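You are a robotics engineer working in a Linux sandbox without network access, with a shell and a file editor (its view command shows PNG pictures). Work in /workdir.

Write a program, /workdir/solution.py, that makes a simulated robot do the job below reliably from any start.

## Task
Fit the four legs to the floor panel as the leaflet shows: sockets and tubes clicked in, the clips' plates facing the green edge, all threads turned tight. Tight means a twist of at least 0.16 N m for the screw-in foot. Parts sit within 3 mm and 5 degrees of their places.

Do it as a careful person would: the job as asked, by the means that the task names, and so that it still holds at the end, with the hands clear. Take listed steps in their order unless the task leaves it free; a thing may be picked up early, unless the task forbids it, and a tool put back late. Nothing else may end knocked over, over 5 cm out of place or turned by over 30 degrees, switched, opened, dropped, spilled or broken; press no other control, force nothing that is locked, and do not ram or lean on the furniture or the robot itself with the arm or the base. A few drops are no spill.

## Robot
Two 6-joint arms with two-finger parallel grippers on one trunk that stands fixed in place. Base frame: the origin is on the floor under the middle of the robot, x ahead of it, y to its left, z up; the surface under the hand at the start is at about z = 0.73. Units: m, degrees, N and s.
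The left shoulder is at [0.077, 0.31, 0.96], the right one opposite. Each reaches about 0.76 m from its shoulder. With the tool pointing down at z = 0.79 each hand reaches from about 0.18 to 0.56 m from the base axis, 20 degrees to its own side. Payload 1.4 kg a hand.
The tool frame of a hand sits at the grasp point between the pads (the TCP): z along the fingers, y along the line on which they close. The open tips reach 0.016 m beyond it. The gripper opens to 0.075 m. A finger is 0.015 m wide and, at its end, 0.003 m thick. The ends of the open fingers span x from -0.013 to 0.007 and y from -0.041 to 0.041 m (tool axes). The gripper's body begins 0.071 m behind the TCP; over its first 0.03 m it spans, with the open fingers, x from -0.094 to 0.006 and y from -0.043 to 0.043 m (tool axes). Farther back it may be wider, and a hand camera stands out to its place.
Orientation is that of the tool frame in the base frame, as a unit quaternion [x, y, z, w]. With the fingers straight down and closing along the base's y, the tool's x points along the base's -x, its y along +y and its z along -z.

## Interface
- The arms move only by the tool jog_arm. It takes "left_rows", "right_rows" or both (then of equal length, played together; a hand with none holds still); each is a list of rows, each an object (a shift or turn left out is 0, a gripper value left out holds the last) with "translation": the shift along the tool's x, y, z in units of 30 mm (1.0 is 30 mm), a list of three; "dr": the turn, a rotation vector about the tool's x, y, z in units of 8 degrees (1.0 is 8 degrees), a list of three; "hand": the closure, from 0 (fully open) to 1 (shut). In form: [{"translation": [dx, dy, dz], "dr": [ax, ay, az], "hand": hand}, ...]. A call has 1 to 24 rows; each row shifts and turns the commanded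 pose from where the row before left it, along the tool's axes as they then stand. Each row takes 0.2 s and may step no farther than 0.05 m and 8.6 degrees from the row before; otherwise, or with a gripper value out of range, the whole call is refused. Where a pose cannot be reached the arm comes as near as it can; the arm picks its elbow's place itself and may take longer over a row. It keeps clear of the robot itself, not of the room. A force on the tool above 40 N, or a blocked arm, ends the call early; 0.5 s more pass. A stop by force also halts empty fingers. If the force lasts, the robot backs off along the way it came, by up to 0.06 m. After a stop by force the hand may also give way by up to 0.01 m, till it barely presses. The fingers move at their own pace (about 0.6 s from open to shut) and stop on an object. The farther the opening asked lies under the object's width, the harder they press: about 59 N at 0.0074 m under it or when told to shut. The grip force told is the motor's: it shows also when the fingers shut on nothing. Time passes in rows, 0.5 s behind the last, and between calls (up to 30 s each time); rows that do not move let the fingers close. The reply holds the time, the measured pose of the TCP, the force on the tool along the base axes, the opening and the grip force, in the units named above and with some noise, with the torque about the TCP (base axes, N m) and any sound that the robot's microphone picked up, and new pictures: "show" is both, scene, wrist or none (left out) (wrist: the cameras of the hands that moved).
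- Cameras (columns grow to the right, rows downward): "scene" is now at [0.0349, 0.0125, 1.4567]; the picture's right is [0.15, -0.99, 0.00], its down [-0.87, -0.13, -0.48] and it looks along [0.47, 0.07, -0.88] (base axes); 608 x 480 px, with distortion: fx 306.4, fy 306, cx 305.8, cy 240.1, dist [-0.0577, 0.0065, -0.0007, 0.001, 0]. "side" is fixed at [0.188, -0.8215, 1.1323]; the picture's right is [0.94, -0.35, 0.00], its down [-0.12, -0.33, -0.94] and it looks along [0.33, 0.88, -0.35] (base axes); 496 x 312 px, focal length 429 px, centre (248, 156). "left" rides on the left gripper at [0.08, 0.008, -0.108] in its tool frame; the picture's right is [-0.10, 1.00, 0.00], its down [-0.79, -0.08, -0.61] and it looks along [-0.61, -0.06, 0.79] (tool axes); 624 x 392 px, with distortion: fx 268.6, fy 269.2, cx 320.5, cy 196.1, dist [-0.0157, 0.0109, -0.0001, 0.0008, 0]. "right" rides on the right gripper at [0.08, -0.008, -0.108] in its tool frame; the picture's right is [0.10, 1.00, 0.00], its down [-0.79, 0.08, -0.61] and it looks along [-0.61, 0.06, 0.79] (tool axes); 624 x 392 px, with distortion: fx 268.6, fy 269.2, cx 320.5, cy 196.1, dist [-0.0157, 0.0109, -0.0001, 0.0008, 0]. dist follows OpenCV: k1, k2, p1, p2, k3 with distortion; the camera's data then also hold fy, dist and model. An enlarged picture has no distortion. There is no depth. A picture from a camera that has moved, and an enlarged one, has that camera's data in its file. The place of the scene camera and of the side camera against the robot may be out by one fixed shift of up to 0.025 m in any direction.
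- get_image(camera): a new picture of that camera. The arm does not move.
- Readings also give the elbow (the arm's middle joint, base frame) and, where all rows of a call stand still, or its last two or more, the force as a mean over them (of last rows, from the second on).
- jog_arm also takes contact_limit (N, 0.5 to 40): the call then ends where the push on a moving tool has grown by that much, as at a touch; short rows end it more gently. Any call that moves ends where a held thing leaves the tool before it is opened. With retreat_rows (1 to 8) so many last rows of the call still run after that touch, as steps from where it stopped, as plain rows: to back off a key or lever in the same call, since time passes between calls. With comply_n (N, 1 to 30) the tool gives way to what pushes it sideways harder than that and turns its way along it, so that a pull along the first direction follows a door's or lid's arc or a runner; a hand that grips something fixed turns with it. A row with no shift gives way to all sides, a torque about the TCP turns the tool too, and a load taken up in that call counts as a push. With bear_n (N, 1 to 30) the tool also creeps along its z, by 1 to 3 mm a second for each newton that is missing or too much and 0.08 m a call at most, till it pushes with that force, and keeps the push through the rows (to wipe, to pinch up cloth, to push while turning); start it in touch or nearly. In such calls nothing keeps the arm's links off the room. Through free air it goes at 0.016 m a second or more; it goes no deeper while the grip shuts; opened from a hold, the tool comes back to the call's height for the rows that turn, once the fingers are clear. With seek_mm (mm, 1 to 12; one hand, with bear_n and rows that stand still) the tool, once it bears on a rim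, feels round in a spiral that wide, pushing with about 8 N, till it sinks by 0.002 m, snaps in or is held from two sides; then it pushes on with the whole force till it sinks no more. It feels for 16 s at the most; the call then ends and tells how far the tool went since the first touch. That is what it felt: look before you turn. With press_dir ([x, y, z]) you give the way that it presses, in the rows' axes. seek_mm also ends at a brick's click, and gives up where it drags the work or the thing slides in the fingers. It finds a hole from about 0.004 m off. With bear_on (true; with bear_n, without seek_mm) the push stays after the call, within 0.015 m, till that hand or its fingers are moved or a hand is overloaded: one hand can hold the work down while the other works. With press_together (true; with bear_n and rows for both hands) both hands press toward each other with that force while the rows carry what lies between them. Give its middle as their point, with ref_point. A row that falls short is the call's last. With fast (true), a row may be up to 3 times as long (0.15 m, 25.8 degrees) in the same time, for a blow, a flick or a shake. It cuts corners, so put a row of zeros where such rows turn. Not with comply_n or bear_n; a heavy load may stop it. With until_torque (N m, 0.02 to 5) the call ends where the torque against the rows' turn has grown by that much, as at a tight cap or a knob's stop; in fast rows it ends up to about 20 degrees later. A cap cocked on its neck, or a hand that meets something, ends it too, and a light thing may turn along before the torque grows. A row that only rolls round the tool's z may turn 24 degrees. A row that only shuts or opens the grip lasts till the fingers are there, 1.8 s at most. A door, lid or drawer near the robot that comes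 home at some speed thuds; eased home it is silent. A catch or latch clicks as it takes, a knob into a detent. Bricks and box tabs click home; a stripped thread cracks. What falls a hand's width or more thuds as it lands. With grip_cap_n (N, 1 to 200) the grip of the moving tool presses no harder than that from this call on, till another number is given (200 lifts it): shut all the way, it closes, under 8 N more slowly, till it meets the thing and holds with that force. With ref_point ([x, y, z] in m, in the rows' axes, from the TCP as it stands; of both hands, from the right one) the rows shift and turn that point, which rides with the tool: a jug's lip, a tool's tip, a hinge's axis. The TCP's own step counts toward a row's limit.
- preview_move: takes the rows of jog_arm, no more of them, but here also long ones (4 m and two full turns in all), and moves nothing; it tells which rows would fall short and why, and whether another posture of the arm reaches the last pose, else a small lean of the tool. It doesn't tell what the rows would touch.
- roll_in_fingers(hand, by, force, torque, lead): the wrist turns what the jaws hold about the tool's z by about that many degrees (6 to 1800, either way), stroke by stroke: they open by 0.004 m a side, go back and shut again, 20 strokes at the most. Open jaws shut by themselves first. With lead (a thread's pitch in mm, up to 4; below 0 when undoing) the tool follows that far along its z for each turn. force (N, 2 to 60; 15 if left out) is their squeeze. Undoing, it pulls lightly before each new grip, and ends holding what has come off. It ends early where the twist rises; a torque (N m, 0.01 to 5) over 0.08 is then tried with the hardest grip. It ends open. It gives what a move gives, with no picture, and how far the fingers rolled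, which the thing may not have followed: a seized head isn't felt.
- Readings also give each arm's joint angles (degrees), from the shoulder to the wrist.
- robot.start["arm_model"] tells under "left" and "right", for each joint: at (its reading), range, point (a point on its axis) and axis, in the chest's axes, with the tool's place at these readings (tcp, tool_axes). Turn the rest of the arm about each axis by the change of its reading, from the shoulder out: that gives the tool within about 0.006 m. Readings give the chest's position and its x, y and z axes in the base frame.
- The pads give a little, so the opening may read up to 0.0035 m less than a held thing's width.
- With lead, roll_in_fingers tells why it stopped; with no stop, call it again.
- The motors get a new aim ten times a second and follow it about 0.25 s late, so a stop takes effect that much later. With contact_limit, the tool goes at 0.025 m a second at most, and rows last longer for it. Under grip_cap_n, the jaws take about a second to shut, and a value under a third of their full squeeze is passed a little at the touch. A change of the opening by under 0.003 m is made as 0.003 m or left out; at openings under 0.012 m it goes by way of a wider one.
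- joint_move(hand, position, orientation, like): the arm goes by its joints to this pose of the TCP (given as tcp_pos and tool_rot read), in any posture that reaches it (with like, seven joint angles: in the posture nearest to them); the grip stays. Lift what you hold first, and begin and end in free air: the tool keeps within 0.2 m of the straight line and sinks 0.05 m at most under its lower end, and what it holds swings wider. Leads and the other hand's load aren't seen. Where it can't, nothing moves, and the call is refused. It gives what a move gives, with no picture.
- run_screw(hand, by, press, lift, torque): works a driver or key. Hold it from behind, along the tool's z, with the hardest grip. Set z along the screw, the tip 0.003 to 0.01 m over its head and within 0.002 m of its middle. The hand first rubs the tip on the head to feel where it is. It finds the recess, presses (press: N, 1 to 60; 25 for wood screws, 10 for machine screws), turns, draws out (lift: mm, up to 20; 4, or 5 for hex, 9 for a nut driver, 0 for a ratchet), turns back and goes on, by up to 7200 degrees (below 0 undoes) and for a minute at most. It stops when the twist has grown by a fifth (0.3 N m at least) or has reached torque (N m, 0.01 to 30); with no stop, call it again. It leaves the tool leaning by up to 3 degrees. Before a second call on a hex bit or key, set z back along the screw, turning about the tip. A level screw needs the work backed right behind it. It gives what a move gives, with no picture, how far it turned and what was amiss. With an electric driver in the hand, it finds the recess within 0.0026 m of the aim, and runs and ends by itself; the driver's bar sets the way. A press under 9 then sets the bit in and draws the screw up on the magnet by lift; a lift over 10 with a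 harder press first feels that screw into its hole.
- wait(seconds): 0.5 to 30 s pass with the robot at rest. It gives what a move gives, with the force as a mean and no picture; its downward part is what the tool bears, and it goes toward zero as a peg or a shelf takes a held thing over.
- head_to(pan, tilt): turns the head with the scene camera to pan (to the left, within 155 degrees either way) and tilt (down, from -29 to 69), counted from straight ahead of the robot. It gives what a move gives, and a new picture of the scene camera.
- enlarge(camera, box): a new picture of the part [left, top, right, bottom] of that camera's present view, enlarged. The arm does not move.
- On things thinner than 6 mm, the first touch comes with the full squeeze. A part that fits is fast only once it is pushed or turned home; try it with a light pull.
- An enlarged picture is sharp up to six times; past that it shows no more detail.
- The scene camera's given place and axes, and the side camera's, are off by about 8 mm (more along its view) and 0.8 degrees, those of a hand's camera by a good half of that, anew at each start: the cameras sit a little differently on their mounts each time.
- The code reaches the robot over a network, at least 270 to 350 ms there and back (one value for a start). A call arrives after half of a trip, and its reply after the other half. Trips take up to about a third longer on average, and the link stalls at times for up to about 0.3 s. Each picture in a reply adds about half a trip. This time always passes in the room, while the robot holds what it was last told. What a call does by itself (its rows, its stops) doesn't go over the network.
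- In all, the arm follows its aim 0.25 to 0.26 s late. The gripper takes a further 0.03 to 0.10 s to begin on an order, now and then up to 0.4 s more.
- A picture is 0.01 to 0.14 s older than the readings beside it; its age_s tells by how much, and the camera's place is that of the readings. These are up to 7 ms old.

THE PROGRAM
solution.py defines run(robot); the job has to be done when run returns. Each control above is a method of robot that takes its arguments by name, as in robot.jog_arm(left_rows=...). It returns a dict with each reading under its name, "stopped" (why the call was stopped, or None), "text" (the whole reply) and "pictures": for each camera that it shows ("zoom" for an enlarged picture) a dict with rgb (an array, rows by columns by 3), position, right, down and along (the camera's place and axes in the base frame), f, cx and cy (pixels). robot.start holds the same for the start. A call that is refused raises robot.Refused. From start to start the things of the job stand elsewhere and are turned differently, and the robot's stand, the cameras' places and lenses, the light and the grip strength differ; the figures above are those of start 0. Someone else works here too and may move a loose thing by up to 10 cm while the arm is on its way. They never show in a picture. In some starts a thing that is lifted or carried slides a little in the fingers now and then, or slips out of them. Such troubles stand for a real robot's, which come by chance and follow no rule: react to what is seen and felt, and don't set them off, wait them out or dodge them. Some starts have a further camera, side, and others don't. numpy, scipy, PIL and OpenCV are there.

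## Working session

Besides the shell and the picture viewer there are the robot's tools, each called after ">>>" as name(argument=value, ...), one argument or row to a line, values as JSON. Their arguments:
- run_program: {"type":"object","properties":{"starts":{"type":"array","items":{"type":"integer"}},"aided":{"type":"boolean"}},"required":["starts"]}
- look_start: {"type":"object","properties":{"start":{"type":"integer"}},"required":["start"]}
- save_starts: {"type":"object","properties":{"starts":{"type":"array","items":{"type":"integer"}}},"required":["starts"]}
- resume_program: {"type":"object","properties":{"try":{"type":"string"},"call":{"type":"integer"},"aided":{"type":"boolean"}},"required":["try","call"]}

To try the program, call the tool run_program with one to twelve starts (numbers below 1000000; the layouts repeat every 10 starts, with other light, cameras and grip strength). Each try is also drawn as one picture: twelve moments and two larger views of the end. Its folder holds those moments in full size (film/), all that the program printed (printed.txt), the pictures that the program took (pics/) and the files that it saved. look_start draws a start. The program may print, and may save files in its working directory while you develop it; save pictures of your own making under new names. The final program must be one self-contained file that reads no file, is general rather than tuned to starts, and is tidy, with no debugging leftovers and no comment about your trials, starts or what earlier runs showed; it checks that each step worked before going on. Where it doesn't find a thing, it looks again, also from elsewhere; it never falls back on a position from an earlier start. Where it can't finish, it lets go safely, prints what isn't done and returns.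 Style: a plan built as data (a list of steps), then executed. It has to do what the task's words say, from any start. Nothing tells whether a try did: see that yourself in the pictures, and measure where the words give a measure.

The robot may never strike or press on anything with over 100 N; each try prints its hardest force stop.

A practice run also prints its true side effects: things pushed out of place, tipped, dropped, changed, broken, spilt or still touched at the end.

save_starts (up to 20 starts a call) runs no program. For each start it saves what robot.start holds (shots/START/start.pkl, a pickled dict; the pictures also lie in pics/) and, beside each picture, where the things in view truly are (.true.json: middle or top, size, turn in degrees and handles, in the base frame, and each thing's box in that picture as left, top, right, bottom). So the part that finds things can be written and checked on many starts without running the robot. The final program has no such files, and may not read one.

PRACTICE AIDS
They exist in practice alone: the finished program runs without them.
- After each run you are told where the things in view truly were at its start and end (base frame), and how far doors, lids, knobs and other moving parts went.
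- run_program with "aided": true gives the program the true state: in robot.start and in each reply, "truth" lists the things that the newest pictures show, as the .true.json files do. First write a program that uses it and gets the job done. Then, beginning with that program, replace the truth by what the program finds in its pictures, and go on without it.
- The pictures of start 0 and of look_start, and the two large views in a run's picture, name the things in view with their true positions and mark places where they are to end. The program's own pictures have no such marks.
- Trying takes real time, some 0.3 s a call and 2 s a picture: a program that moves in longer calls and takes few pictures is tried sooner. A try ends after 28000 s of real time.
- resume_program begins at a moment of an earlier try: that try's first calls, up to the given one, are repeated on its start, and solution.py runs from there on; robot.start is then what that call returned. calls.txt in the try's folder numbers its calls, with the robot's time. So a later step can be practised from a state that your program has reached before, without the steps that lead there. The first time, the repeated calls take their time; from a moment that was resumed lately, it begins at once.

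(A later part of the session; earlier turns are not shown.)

View /workdir/v/a.png

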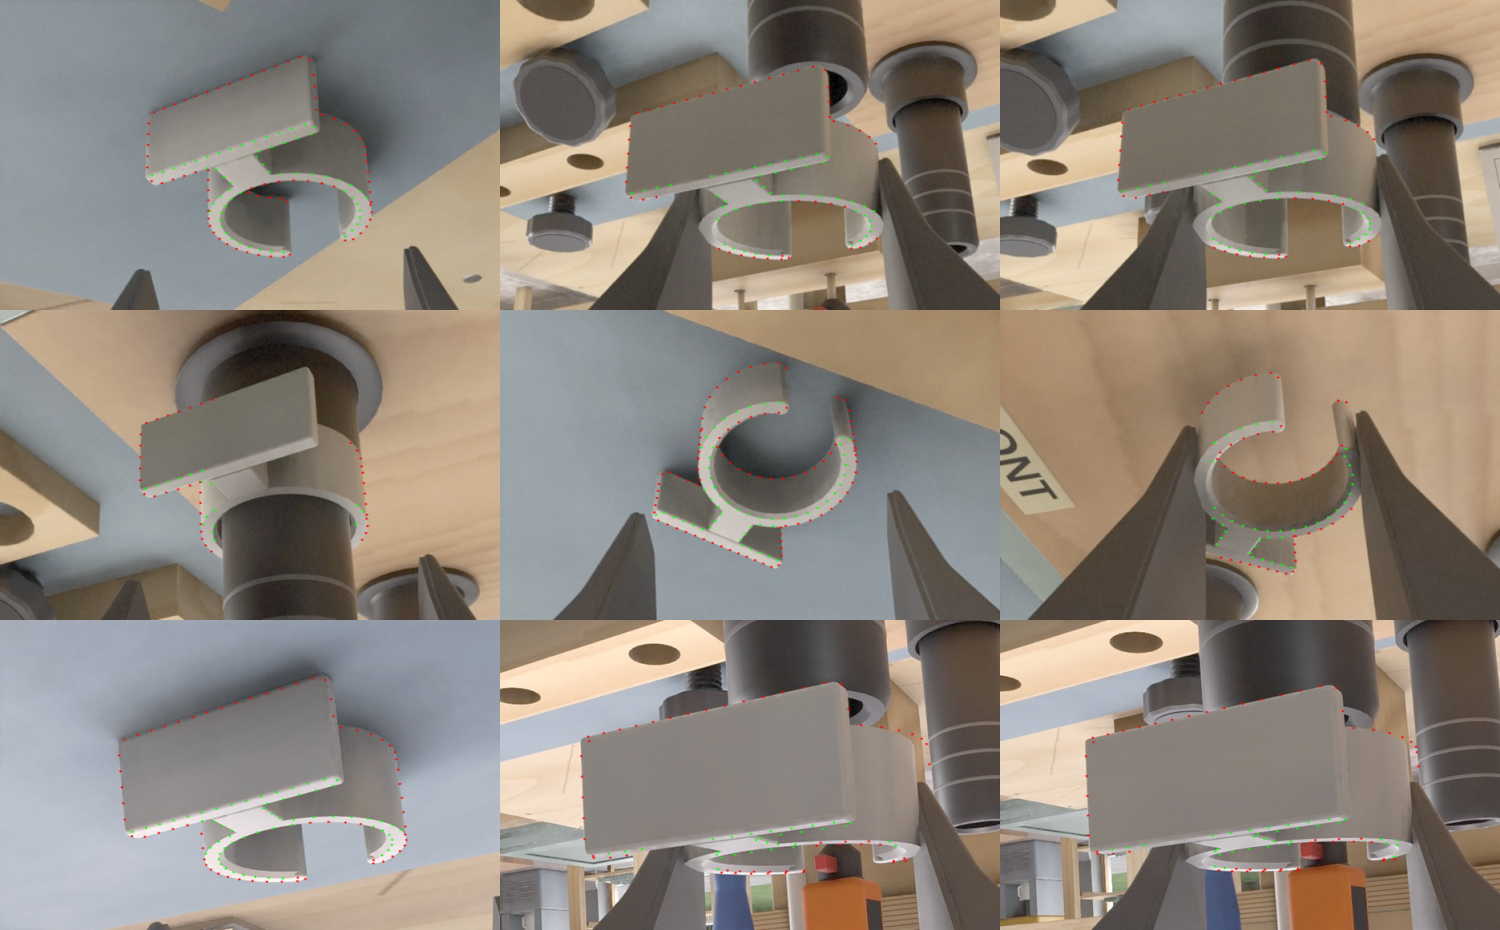

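```bash
cd /workdir && wc -c src/*.py exp/*.py *.py
```

```text
  5180 src/a_base.py
 11773 src/b_shapes.py
 24941 src/c_vision.py
  7926 src/d_world.py
 15038 src/e_arm.py
 17877 src/f_move.py
 16272 src/g_plan.py
 11807 src/h_work.py
  4427 src/i_main.py
  1077 exp/common.py
  9820 exp/dbg.py
  1175 exp/e1.py
   958 exp/e10.py
  1970 exp/e2.py
  1700 exp/e3.py
  1437 exp/e4.py
  1603 exp/e5.py
  1336 exp/e6.py
  5433 exp/e7.py
  1572 exp/e8.py
  1207 exp/e9.py
  6579 exp/h7.py
    16 exp/opt.py
  2113 exp/simple.py
  5345 cal1.py
  1068 cal2.py
   851 cal3.py
  1909 cal4.py
  1655 cal5.py
  1199 clipfit.py
  1914 det.py
  2796 dev.py
   304 ed.py
  1078 hv.py
  2133 ik1.py
  2548 ik2.py
   568 mont.py
  2323 pl.py
126154 solution.py
   733 t.py
305815 total
```

```bash
cd /workdir && cat src/a_base.py src/b_shapes.py
```

```text
import contextlib
import copy
import itertools
from dataclasses import dataclass

import cv2
import numpy as np
from scipy import ndimage
from scipy.spatial.transform import Rotation

# --------------------------------------------------------------------------------------
# Poses (4 x 4 matrices; metres and radians)
# --------------------------------------------------------------------------------------

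DEG = np.pi / 180
MM = 1e-3
EX, EY, EZ = np.eye(3)
norm = np.linalg.norm


def unit(v):
    v = np.asarray(v, float)
    return v / np.maximum(norm(v, axis=-1, keepdims=True), 1e-12)


def rot(vector):
    return Rotation.from_rotvec(vector).as_matrix()


def rotvec(matrix):
    return Rotation.from_matrix(matrix).as_rotvec()


def pose(R=np.eye(3), p=np.zeros(3)):
    R, p = np.asarray(R, float), np.asarray(p, float)
    T = np.zeros(np.broadcast_shapes(R.shape[:-2], p.shape[:-1]) + (4, 4))
    T[..., :3, :3], T[..., :3, 3], T[..., 3, 3] = R, p, 1
    return T


def shift(x=0.0, y=0.0, z=0.0):
    return pose(p=(x, y, z))


def inverse(T):
    Rt = np.swapaxes(T[..., :3, :3], -1, -2)
    return pose(Rt, -(Rt @ T[..., :3, 3:])[..., 0])


def apply(T, points):
    points = np.asarray(points, float)
    if points.ndim == 1:
        return T[..., :3, :3] @ points + T[..., :3, 3]
    return points @ np.swapaxes(T[..., :3, :3], -1, -2) + T[..., None, :3, 3]


def nudged(T, step):
    """T after a small shift and turn (six numbers) in its own axes."""
    return T @ pose(rot(step[3:]), step[:3])


def between(A, B):
    """The shift and turn, in A's axes, that lead from pose A to pose B."""
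    D = inverse(A) @ B
    return np.concatenate([D[..., :3, 3], rotvec(D[..., :3, :3])], -1)


def angle(u, v):
    return np.arccos(np.clip(np.sum(unit(u) * unit(v), -1), -1, 1))


def swing(u, v):
    """The shortest rotation that turns direction u into direction v."""
    axis = np.cross(u, v)
    if norm(axis) < 1e-9:
        axis = np.cross(u, EX if abs(unit(u)[0]) < 0.9 else EY)
    return rot(unit(axis) * angle(u, v))


def wrap(a):
    return (a + np.pi) % (2 * np.pi) - np.pi


def heading(azimuth):
    return np.stack([np.cos(azimuth), np.sin(azimuth), np.zeros(np.shape(azimuth))], -1)


# --------------------------------------------------------------------------------------
# Arm kinematics
# --------------------------------------------------------------------------------------

SIDES = ("left", "right")
MIRROR = {"left": -1.0, "right": 1.0}
ARM_BASE = {"left": np.array([0.06, 0.3, 0.96]), "right": np.array([0.06, -0.3, 0.96])}
LINKS = np.array([[0.02, 0, 0], [0, 0, 0.264], [-0.06, 0, 0.245],
                  [0, 0, 0.075], [0, 0, 0], [0.044, 0, 0.1653]])
JOINT_AXES = np.array([EZ, EY, EY, EY, EX, EZ])
JOINT_LOW = np.array([-140, -88, 14, -88, -88, -118]) * DEG
JOINT_HIGH = np.array([140, 118, 175, 88, 88, 118]) * DEG


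def chain(side, q):
    """Joint points, joint axes and the tool pose for joint angles q (..., 6)."""
    q = np.asarray(q, float)
    R = np.broadcast_to(np.eye(3), q.shape[:-1] + (3, 3))
    p = np.broadcast_to(ARM_BASE[side], q.shape[:-1] + (3,))
    points, axes = [], []
    for i, axis in enumerate(JOINT_AXES):
        points.append(p)
        axes.append(R @ axis)
        c, s = np.cos(q[..., i, None, None]), np.sin(q[..., i, None, None])
        R = R @ (c * np.eye(3) + s * np.cross(np.eye(3), axis) + (1 - c) * np.outer(axis, axis))
        p = p + R @ LINKS[i]
    return np.stack(points, -2), np.stack(axes, -2), pose(R, p)


def forward(side, q):
    return chain(side, q)[2]


def jacobian(side, q):
    """Base-frame shift of the TCP and turn of the tool for each joint (..., 6, 6)."""
    points, axes, T = chain(side, q)
    return np.swapaxes(np.concatenate([np.cross(axes, T[..., None, :3, 3] - points), axes], -1), -1, -2)


def solve_joints(side, T):
    """Joint angles for tool poses T, and the room left to a joint's end or the arm's full stretch (< 0: none)."""
    R = T[..., :3, :3]
    wrist = T[..., :3, 3] - R @ LINKS[5] - ARM_BASE[side]
    q1 = np.arctan2(wrist[..., 1], wrist[..., 0])
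    out, across = heading(q1), heading(q1 + np.pi / 2)
    q5 = -np.arcsin(np.clip(np.sum(R[..., 2] * across, -1), -1, 1))
    pitch = np.pi - np.arctan2(np.sum(R[..., 2] * out, -1), -R[..., 2, 2])
    q6 = np.arctan2(np.sum(R[..., 0] * across, -1), np.sum(R[..., 1] * across, -1))
    r = np.hypot(wrist[..., 0], wrist[..., 1]) - LINKS[0, 0] - LINKS[3, 2] * np.sin(pitch)
    h = wrist[..., 2] - LINKS[3, 2] * np.cos(pitch)
    upper, fore = norm(LINKS[1]), norm(LINKS[2])
    bend = np.arccos(np.clip((r * r + h * h - upper ** 2 - fore ** 2) / (2 * upper * fore), -1, 1))
    q2 = np.arctan2(r, h) - np.arctan2(fore * np.sin(bend), upper + fore * np.cos(bend))
    q3 = bend + np.arctan2(-LINKS[2, 0], LINKS[2, 2])
    q = np.stack([q1, q2, q3, pitch - q2 - q3, q5, q6], -1)
    room = np.minimum(q - JOINT_LOW, JOINT_HIGH - q).min(-1)
    return q, np.minimum(room, (upper + fore - np.hypot(r, h)) / fore)


def tool_axes(azimuth, lean):
    """Tool axes with level jaws, the fingers leaning from straight down toward the azimuth."""
    return rot(EZ * azimuth) @ rot(EY * (np.pi - lean))


def circle(radius, z, count=16):
    return heading(np.arange(count) * 2 * np.pi / count) * radius + EZ * z


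def corners(xs, ys, zs):
    return np.array(list(itertools.product(xs, ys, zs)), float)


# --------------------------------------------------------------------------------------
# The kit. Places are in the board's frame: origin on the floor under the board's middle,
# the green edge toward -x. Figures in the tables are millimetres.
# --------------------------------------------------------------------------------------

TABLE_TOP, BOARD_TOP, PANEL_TOP = 0.730, 0.739, 0.757
TABLE = np.array([-215, 480, -590, 590, 730]) * MM                  # x from, to; y from, to; top
BOARD = np.array([-190.5, 190, -460, 460, 739]) * MM
PANEL = np.array([-133, 135, -150, 150, 757]) * MM
RACKS = np.array([[-130, 29.7, 215, 375, 753], [-147.3, -18, -325.2, -195.2, 753],
                  [37, 83.2, -412.4, -195.2, 765], [-45, 37, -412.4, -358.6, 765]]) * MM
LEG_PLACES = np.array([[85, -100], [85, 100], [-65, -100], [-65, 100]]) * MM
PANEL_HOLES = [(x, y, PANEL_TOP, 0.0075) for x, y in LEG_PLACES]    # x, y, top, radius
RACK_HOLES = np.array([(x, y, 753, 8) for x in (-95, -5) for y in (250, 340)]
                      + [(x, y, 753, 17.2) for x in (-120, -45) for y in (-295, -225)]
                      + [(x, y, 765, 10.8) for x, y in ((60, -225), (60, -305), (60, -385), (-20, -385))]) * MM
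GREEN_EDGE = corners((-133, -114), (-150, 150), (739, 757)) * MM
OUTLINE, CREASE, STRIPE, WOOD_EDGE = range(4)


class Polygon:
    """Signed distance to a flat polygon, from a table."""
    CELL, REACH = 0.25 * MM, 0.11

    def __init__(self, points):
        size = int(2 * self.REACH / self.CELL) + 1
        inside = np.zeros((size, size), np.uint8)
        cv2.fillPoly(inside, [np.round((points + self.REACH) / self.CELL * 8).astype(np.int32)], 1, shift=3)
        out, within = (cv2.distanceTransform(m, cv2.DIST_L2, 5) for m in (1 - inside, inside))
        self.table = (out - np.maximum(within - 1, 0)) * np.float32(self.CELL)

    def __call__(self, a, b):
        i, j = (np.clip((v + self.REACH) / self.CELL + 0.5, 0, len(self.table) - 1).astype(np.int32) for v in (a, b))
        return np.maximum(self.table[j, i], np.maximum(abs(a), abs(b)) - self.REACH)


class Shape:
    """A part's solid: convex pieces, a signed distance, and the edges that a camera sees."""
    dark, round = True, True

    def finish(self, pieces, more_points=()):
        self.pieces = pieces
        self.points = np.concatenate([*pieces, *more_points])
        self.middle = (self.points.min(0) + self.points.max(0)) / 2
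        self.radius = norm(self.points - self.middle, axis=1).max()

    def edges(self, eye):
        """Points, tangents and kinds of the edges seen from the eye; outlines run with the part on their left."""
        points, tangents, kinds = self.all_edges(eye)
        toward = unit(eye - points)
        left = unit(np.cross(toward, tangents))
        steps = np.arange(1.5 * MM, 2 * self.radius, 1.5 * MM)
        steps = np.concatenate([steps, [0], -steps])[:, None]
        depths = [self.distance((points + left * d)[:, None] + steps * toward[:, None]) for d in (0.6 * MM, -0.6 * MM)]
        ahead = steps[:, 0] > 2.9 * MM
        seen = np.maximum(*(d[:, ahead].min(1) for d in depths)) > -0.1 * MM
        on_left, on_right = (d.min(1) < 0.1 * MM for d in depths)
        outline = on_left != on_right
        tangents = np.where((on_right & outline)[:, None], -tangents, tangents)
        facing = norm(np.cross(toward, tangents), axis=1) > 0.25
        keep = seen & facing & np.where(outline, kinds != STRIPE, kinds != OUTLINE)
        return points[keep], tangents[keep], np.where(outline, OUTLINE, kinds)[keep]


class Turned(Shape):
    """A part that is round about its z, from its profile of (radius, z, kind of edge)."""

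    def __init__(self, profile, stripes=()):
        profile = np.array(profile, float)
        self.profile = profile[:, :2] * MM
        self.section = Polygon(np.concatenate([self.profile, self.profile[::-1] * [-1, 1]]))
        self.walls = [(a, b) for a, b in zip(self.profile, self.profile[1:]) if b[1] - a[1] > 1.9 * MM]
        rings = [(r * MM, z * MM, k) for r, z, k in list(profile) + [s + (STRIPE,) for s in stripes]]
        rings = [(circle(r, z, int(r / (0.6 * MM))), k) for r, z, k in rings]
        self.ring_points = np.concatenate([p for p, _ in rings])
        self.ring_kinds = np.concatenate([[k] * len(p) for p, k in rings]).astype(int)
        self.finish([np.concatenate([circle(*a), circle(*b)]) for a, b in self.walls],
                    [circle(a[0], z) for a, b in self.walls for z in np.arange(a[1] + 0.012, b[1] - 0.004, 0.012)])

    def distance(self, p):
        return self.section(np.hypot(p[..., 0], p[..., 1]), p[..., 2])

    def all_edges(self, eye):
        points, tangents = [self.ring_points], [unit(np.cross(EZ, self.ring_points))]
        for (r, low), (r_high, high) in self.walls:
            if abs(r - r_high) < 1e-6 and norm(eye[:2]) > 1.5 * r:
                for sign in (-1, 1):
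                    side = r * heading(np.arctan2(eye[1], eye[0]) + sign * np.arccos(r / norm(eye[:2])))
                    z = np.arange(low + 1.5 * MM, high - MM, 3 * MM)
                    points.append(side + z[:, None] * EZ)
                    tangents.append(np.tile(EZ, (len(z), 1)))
        points = np.concatenate(points)
        return points, np.concatenate(tangents), np.pad(self.ring_kinds, (0, len(points) - len(self.ring_kinds)))


class Clip(Shape):
    """An open ring round z, with a neck and a plate toward -x."""
    dark, round = False, False

    def __init__(self, outer=19.9, inner=16.9, gap=38, neck=4, back=-30.0, front=-33.8, half=21, height=18):
        self.height = height * MM
        arc = np.linspace(gap * DEG, np.pi - neck / outer, 15)
        inside = np.linspace(np.pi, gap * DEG, 15)
        side = np.concatenate([heading(inside)[:, :2] * inner, heading(arc)[:, :2] * outer,
                               [[back, neck], [back, half], [front, half], [front, 0]]]) * MM
        plan = np.concatenate([side, side[-2:0:-1] * [1, -1]])
        self.section = Polygon(plan)
        points, tangents = [], []
        for a, b in zip(plan, np.roll(plan, -1, 0)):
            count = max(1, int(norm(b - a) / (3 * MM)))
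            for t, z in itertools.product((np.arange(count) + 0.5) / count, (0, self.height)):
                points.append([*(a + t * (b - a)), z])
                tangents.append([*unit(b - a), 0])
        self.rims, self.rim_tangents = np.array(points), np.array(tangents)
        self.posts = np.array([[x, s * half] for x in (back, front) for s in (-1, 1)]) * MM
        self.outer = outer * MM
        ring = np.linspace(gap * DEG, 2 * np.pi - gap * DEG, 11)
        pieces = [np.array([heading(a) * r + EZ * z for a in pair for r in (inner, outer) for z in (0, height)])
                  for pair in zip(ring, ring[1:])]
        pieces += [corners((back, -inner), (-neck, neck), (0, height)), corners((front, back), (-half, half), (0, height))]
        self.finish([piece * MM for piece in pieces])

    def distance(self, p):
        return np.maximum(self.section(p[..., 0], p[..., 1]), abs(p[..., 2] - self.height / 2) - self.height / 2)

    def all_edges(self, eye):
        sides = self.outer * heading(np.arctan2(eye[1], eye[0]) + np.array([-1, 1]) * 84 * DEG)
        posts = np.concatenate([self.posts, sides[self.section(sides[:, 0], sides[:, 1]) < MM, :2]])
        posts = np.array([[x, y, z] for x, y in posts for z in np.linspace(0.15, 0.85, 5) * self.height])
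        near_rim = (self.rims[:, 2] > 0) == (eye[2] > 0)
        kinds = np.concatenate([np.where(near_rim, CREASE, OUTLINE), np.full(len(posts), OUTLINE)])
        return np.concatenate([self.rims, posts]), np.concatenate([self.rim_tangents, np.tile(EZ, (len(posts), 1))]), kinds


class Woodwork:
    """The upper edges of boards and the rims of their holes; they run with the wood on their left."""
    dark = False

    def __init__(self, blocks, holes, mat=None):
        points, tangents = [], []
        for block, sign in [(b, 1) for b in blocks] + ([] if mat is None else [(mat, -1)]):
            x0, x1, y0, y1, z = block
            ring = np.array([[x0, y0, z], [x1, y0, z], [x1, y1, z], [x0, y1, z]])
            for a, b in zip(ring, np.roll(ring, -1, 0)):
                t = np.arange(4 * MM, norm(b - a) - 3 * MM, 10 * MM)
                points.append(a + t[:, None] * unit(b - a))
                tangents.append(np.tile(sign * unit(b - a), (len(t), 1)))
        for x, y, z, r in holes:
            points.append(circle(r, z, 14) + [x, y, 0])
            tangents.append(-np.cross(EZ, circle(1, 0, 14)))
        self.points, self.tangents = np.concatenate(points), np.concatenate(tangents)

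    def edges(self, eye):
        return self.points, self.tangents, np.full(len(self.points), WOOD_EDGE)


SOCKET_PROFILE = [(6, -11, OUTLINE), (7.3, -9.7, OUTLINE), (7.3, 0, OUTLINE), (26, 0, OUTLINE), (27.9, 1.1, OUTLINE),
                  (28, 3.4, CREASE), (21.5, 4, CREASE), (20.5, 7, OUTLINE), (20.5, 26, CREASE), (17.7, 26, CREASE)]
SHAPES = {
    "socket": Turned(SOCKET_PROFILE + [(16.5, 4, OUTLINE)]),
    "tube": Turned([(14, 0, OUTLINE), (16, 2, OUTLINE), (16, 93, OUTLINE), (14.5, 95, OUTLINE), (11, 95, CREASE),
                    (11, 65, OUTLINE)], stripes=[(16, 60), (16, 70), (16, 80)]),
    "foot": Turned([(8, -22, OUTLINE), (9.7, -20, OUTLINE), (9.7, 0, OUTLINE), (22, 0, OUTLINE), (23.5, 1.5, OUTLINE),
                    (23.5, 14.5, OUTLINE), (22, 16, CREASE), (19.2, 16, OUTLINE), (19.2, 17, CREASE)]),
    "clip": Clip(),
}
END_FOR_END = pose(rot(EX * np.pi), 2 * SHAPES["tube"].middle)
LEG = Turned(SOCKET_PROFILE[3:] + [(16, 26, OUTLINE), (16, 97, OUTLINE), (14.5, 99, OUTLINE), (11, 99, CREASE),
                                   (11, 69, OUTLINE)], stripes=[(16, 64), (16, 74), (16, 84)])
FIXTURE_EDGES = Woodwork(RACKS, RACK_HOLES, BOARD)
PANEL_EDGES = Woodwork([PANEL], PANEL_HOLES)


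def ground(points, panel=np.eye(4), slack=0.0, holes=False):
    """Height of the woodwork under points. With slack, its raised pieces count as that much smaller."""
    height = np.full(points.shape[:-1], TABLE_TOP)
    for p, blocks, bores in ((points, (BOARD, *RACKS), RACK_HOLES), (apply(inverse(panel), points), [PANEL], PANEL_HOLES)):
        x, y = p[..., 0], p[..., 1]
        for x0, x1, y0, y1, top in blocks:
            height[(x > x0 + slack) & (x < x1 - slack) & (y > y0 + slack) & (y < y1 - slack)] = top
        for hole_x, hole_y, _, radius in bores if holes else ():
            height[np.hypot(x - hole_x, y - hole_y) < radius + slack] = BOARD_TOP
    return height


class Fingers:
    """The outline of the two fingers in the tool's frame, as the hand's camera sees it."""
    dark, round = True, False
    middle = np.zeros(3)
    EDGE = np.array([[-38.4, 0, -31.2], [-20.7, 0, -3.1], [-5.7, 0, 15.2], [4.9, 0, 15.3], [5.8, 1.5, 15.2],
                     [6.7, 2.2, 13.2], [7.3, 6.4, -13.5], [8.5, 12.7, -31.8]]) * MM

    def __init__(self, width):
        points, tangents = [], []
        for a, b in zip(self.EDGE, self.EDGE[1:]):
            count = max(2, int(norm(b - a) / (2 * MM)))
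            points.append(a + EY * width / 2 + (np.arange(count)[:, None] + 0.5) / count * (b - a))
            tangents.append(np.tile(unit(a - b), (count, 1)))
        points, tangents = np.concatenate(points), np.concatenate(tangents)
        self.points = np.concatenate([points, points * [1, -1, 1]])
        self.tangents = np.concatenate([tangents, tangents * [-1, 1, -1]])

    def edges(self, eye):
        return self.points, self.tangents, np.full(len(self.points), OUTLINE)
```

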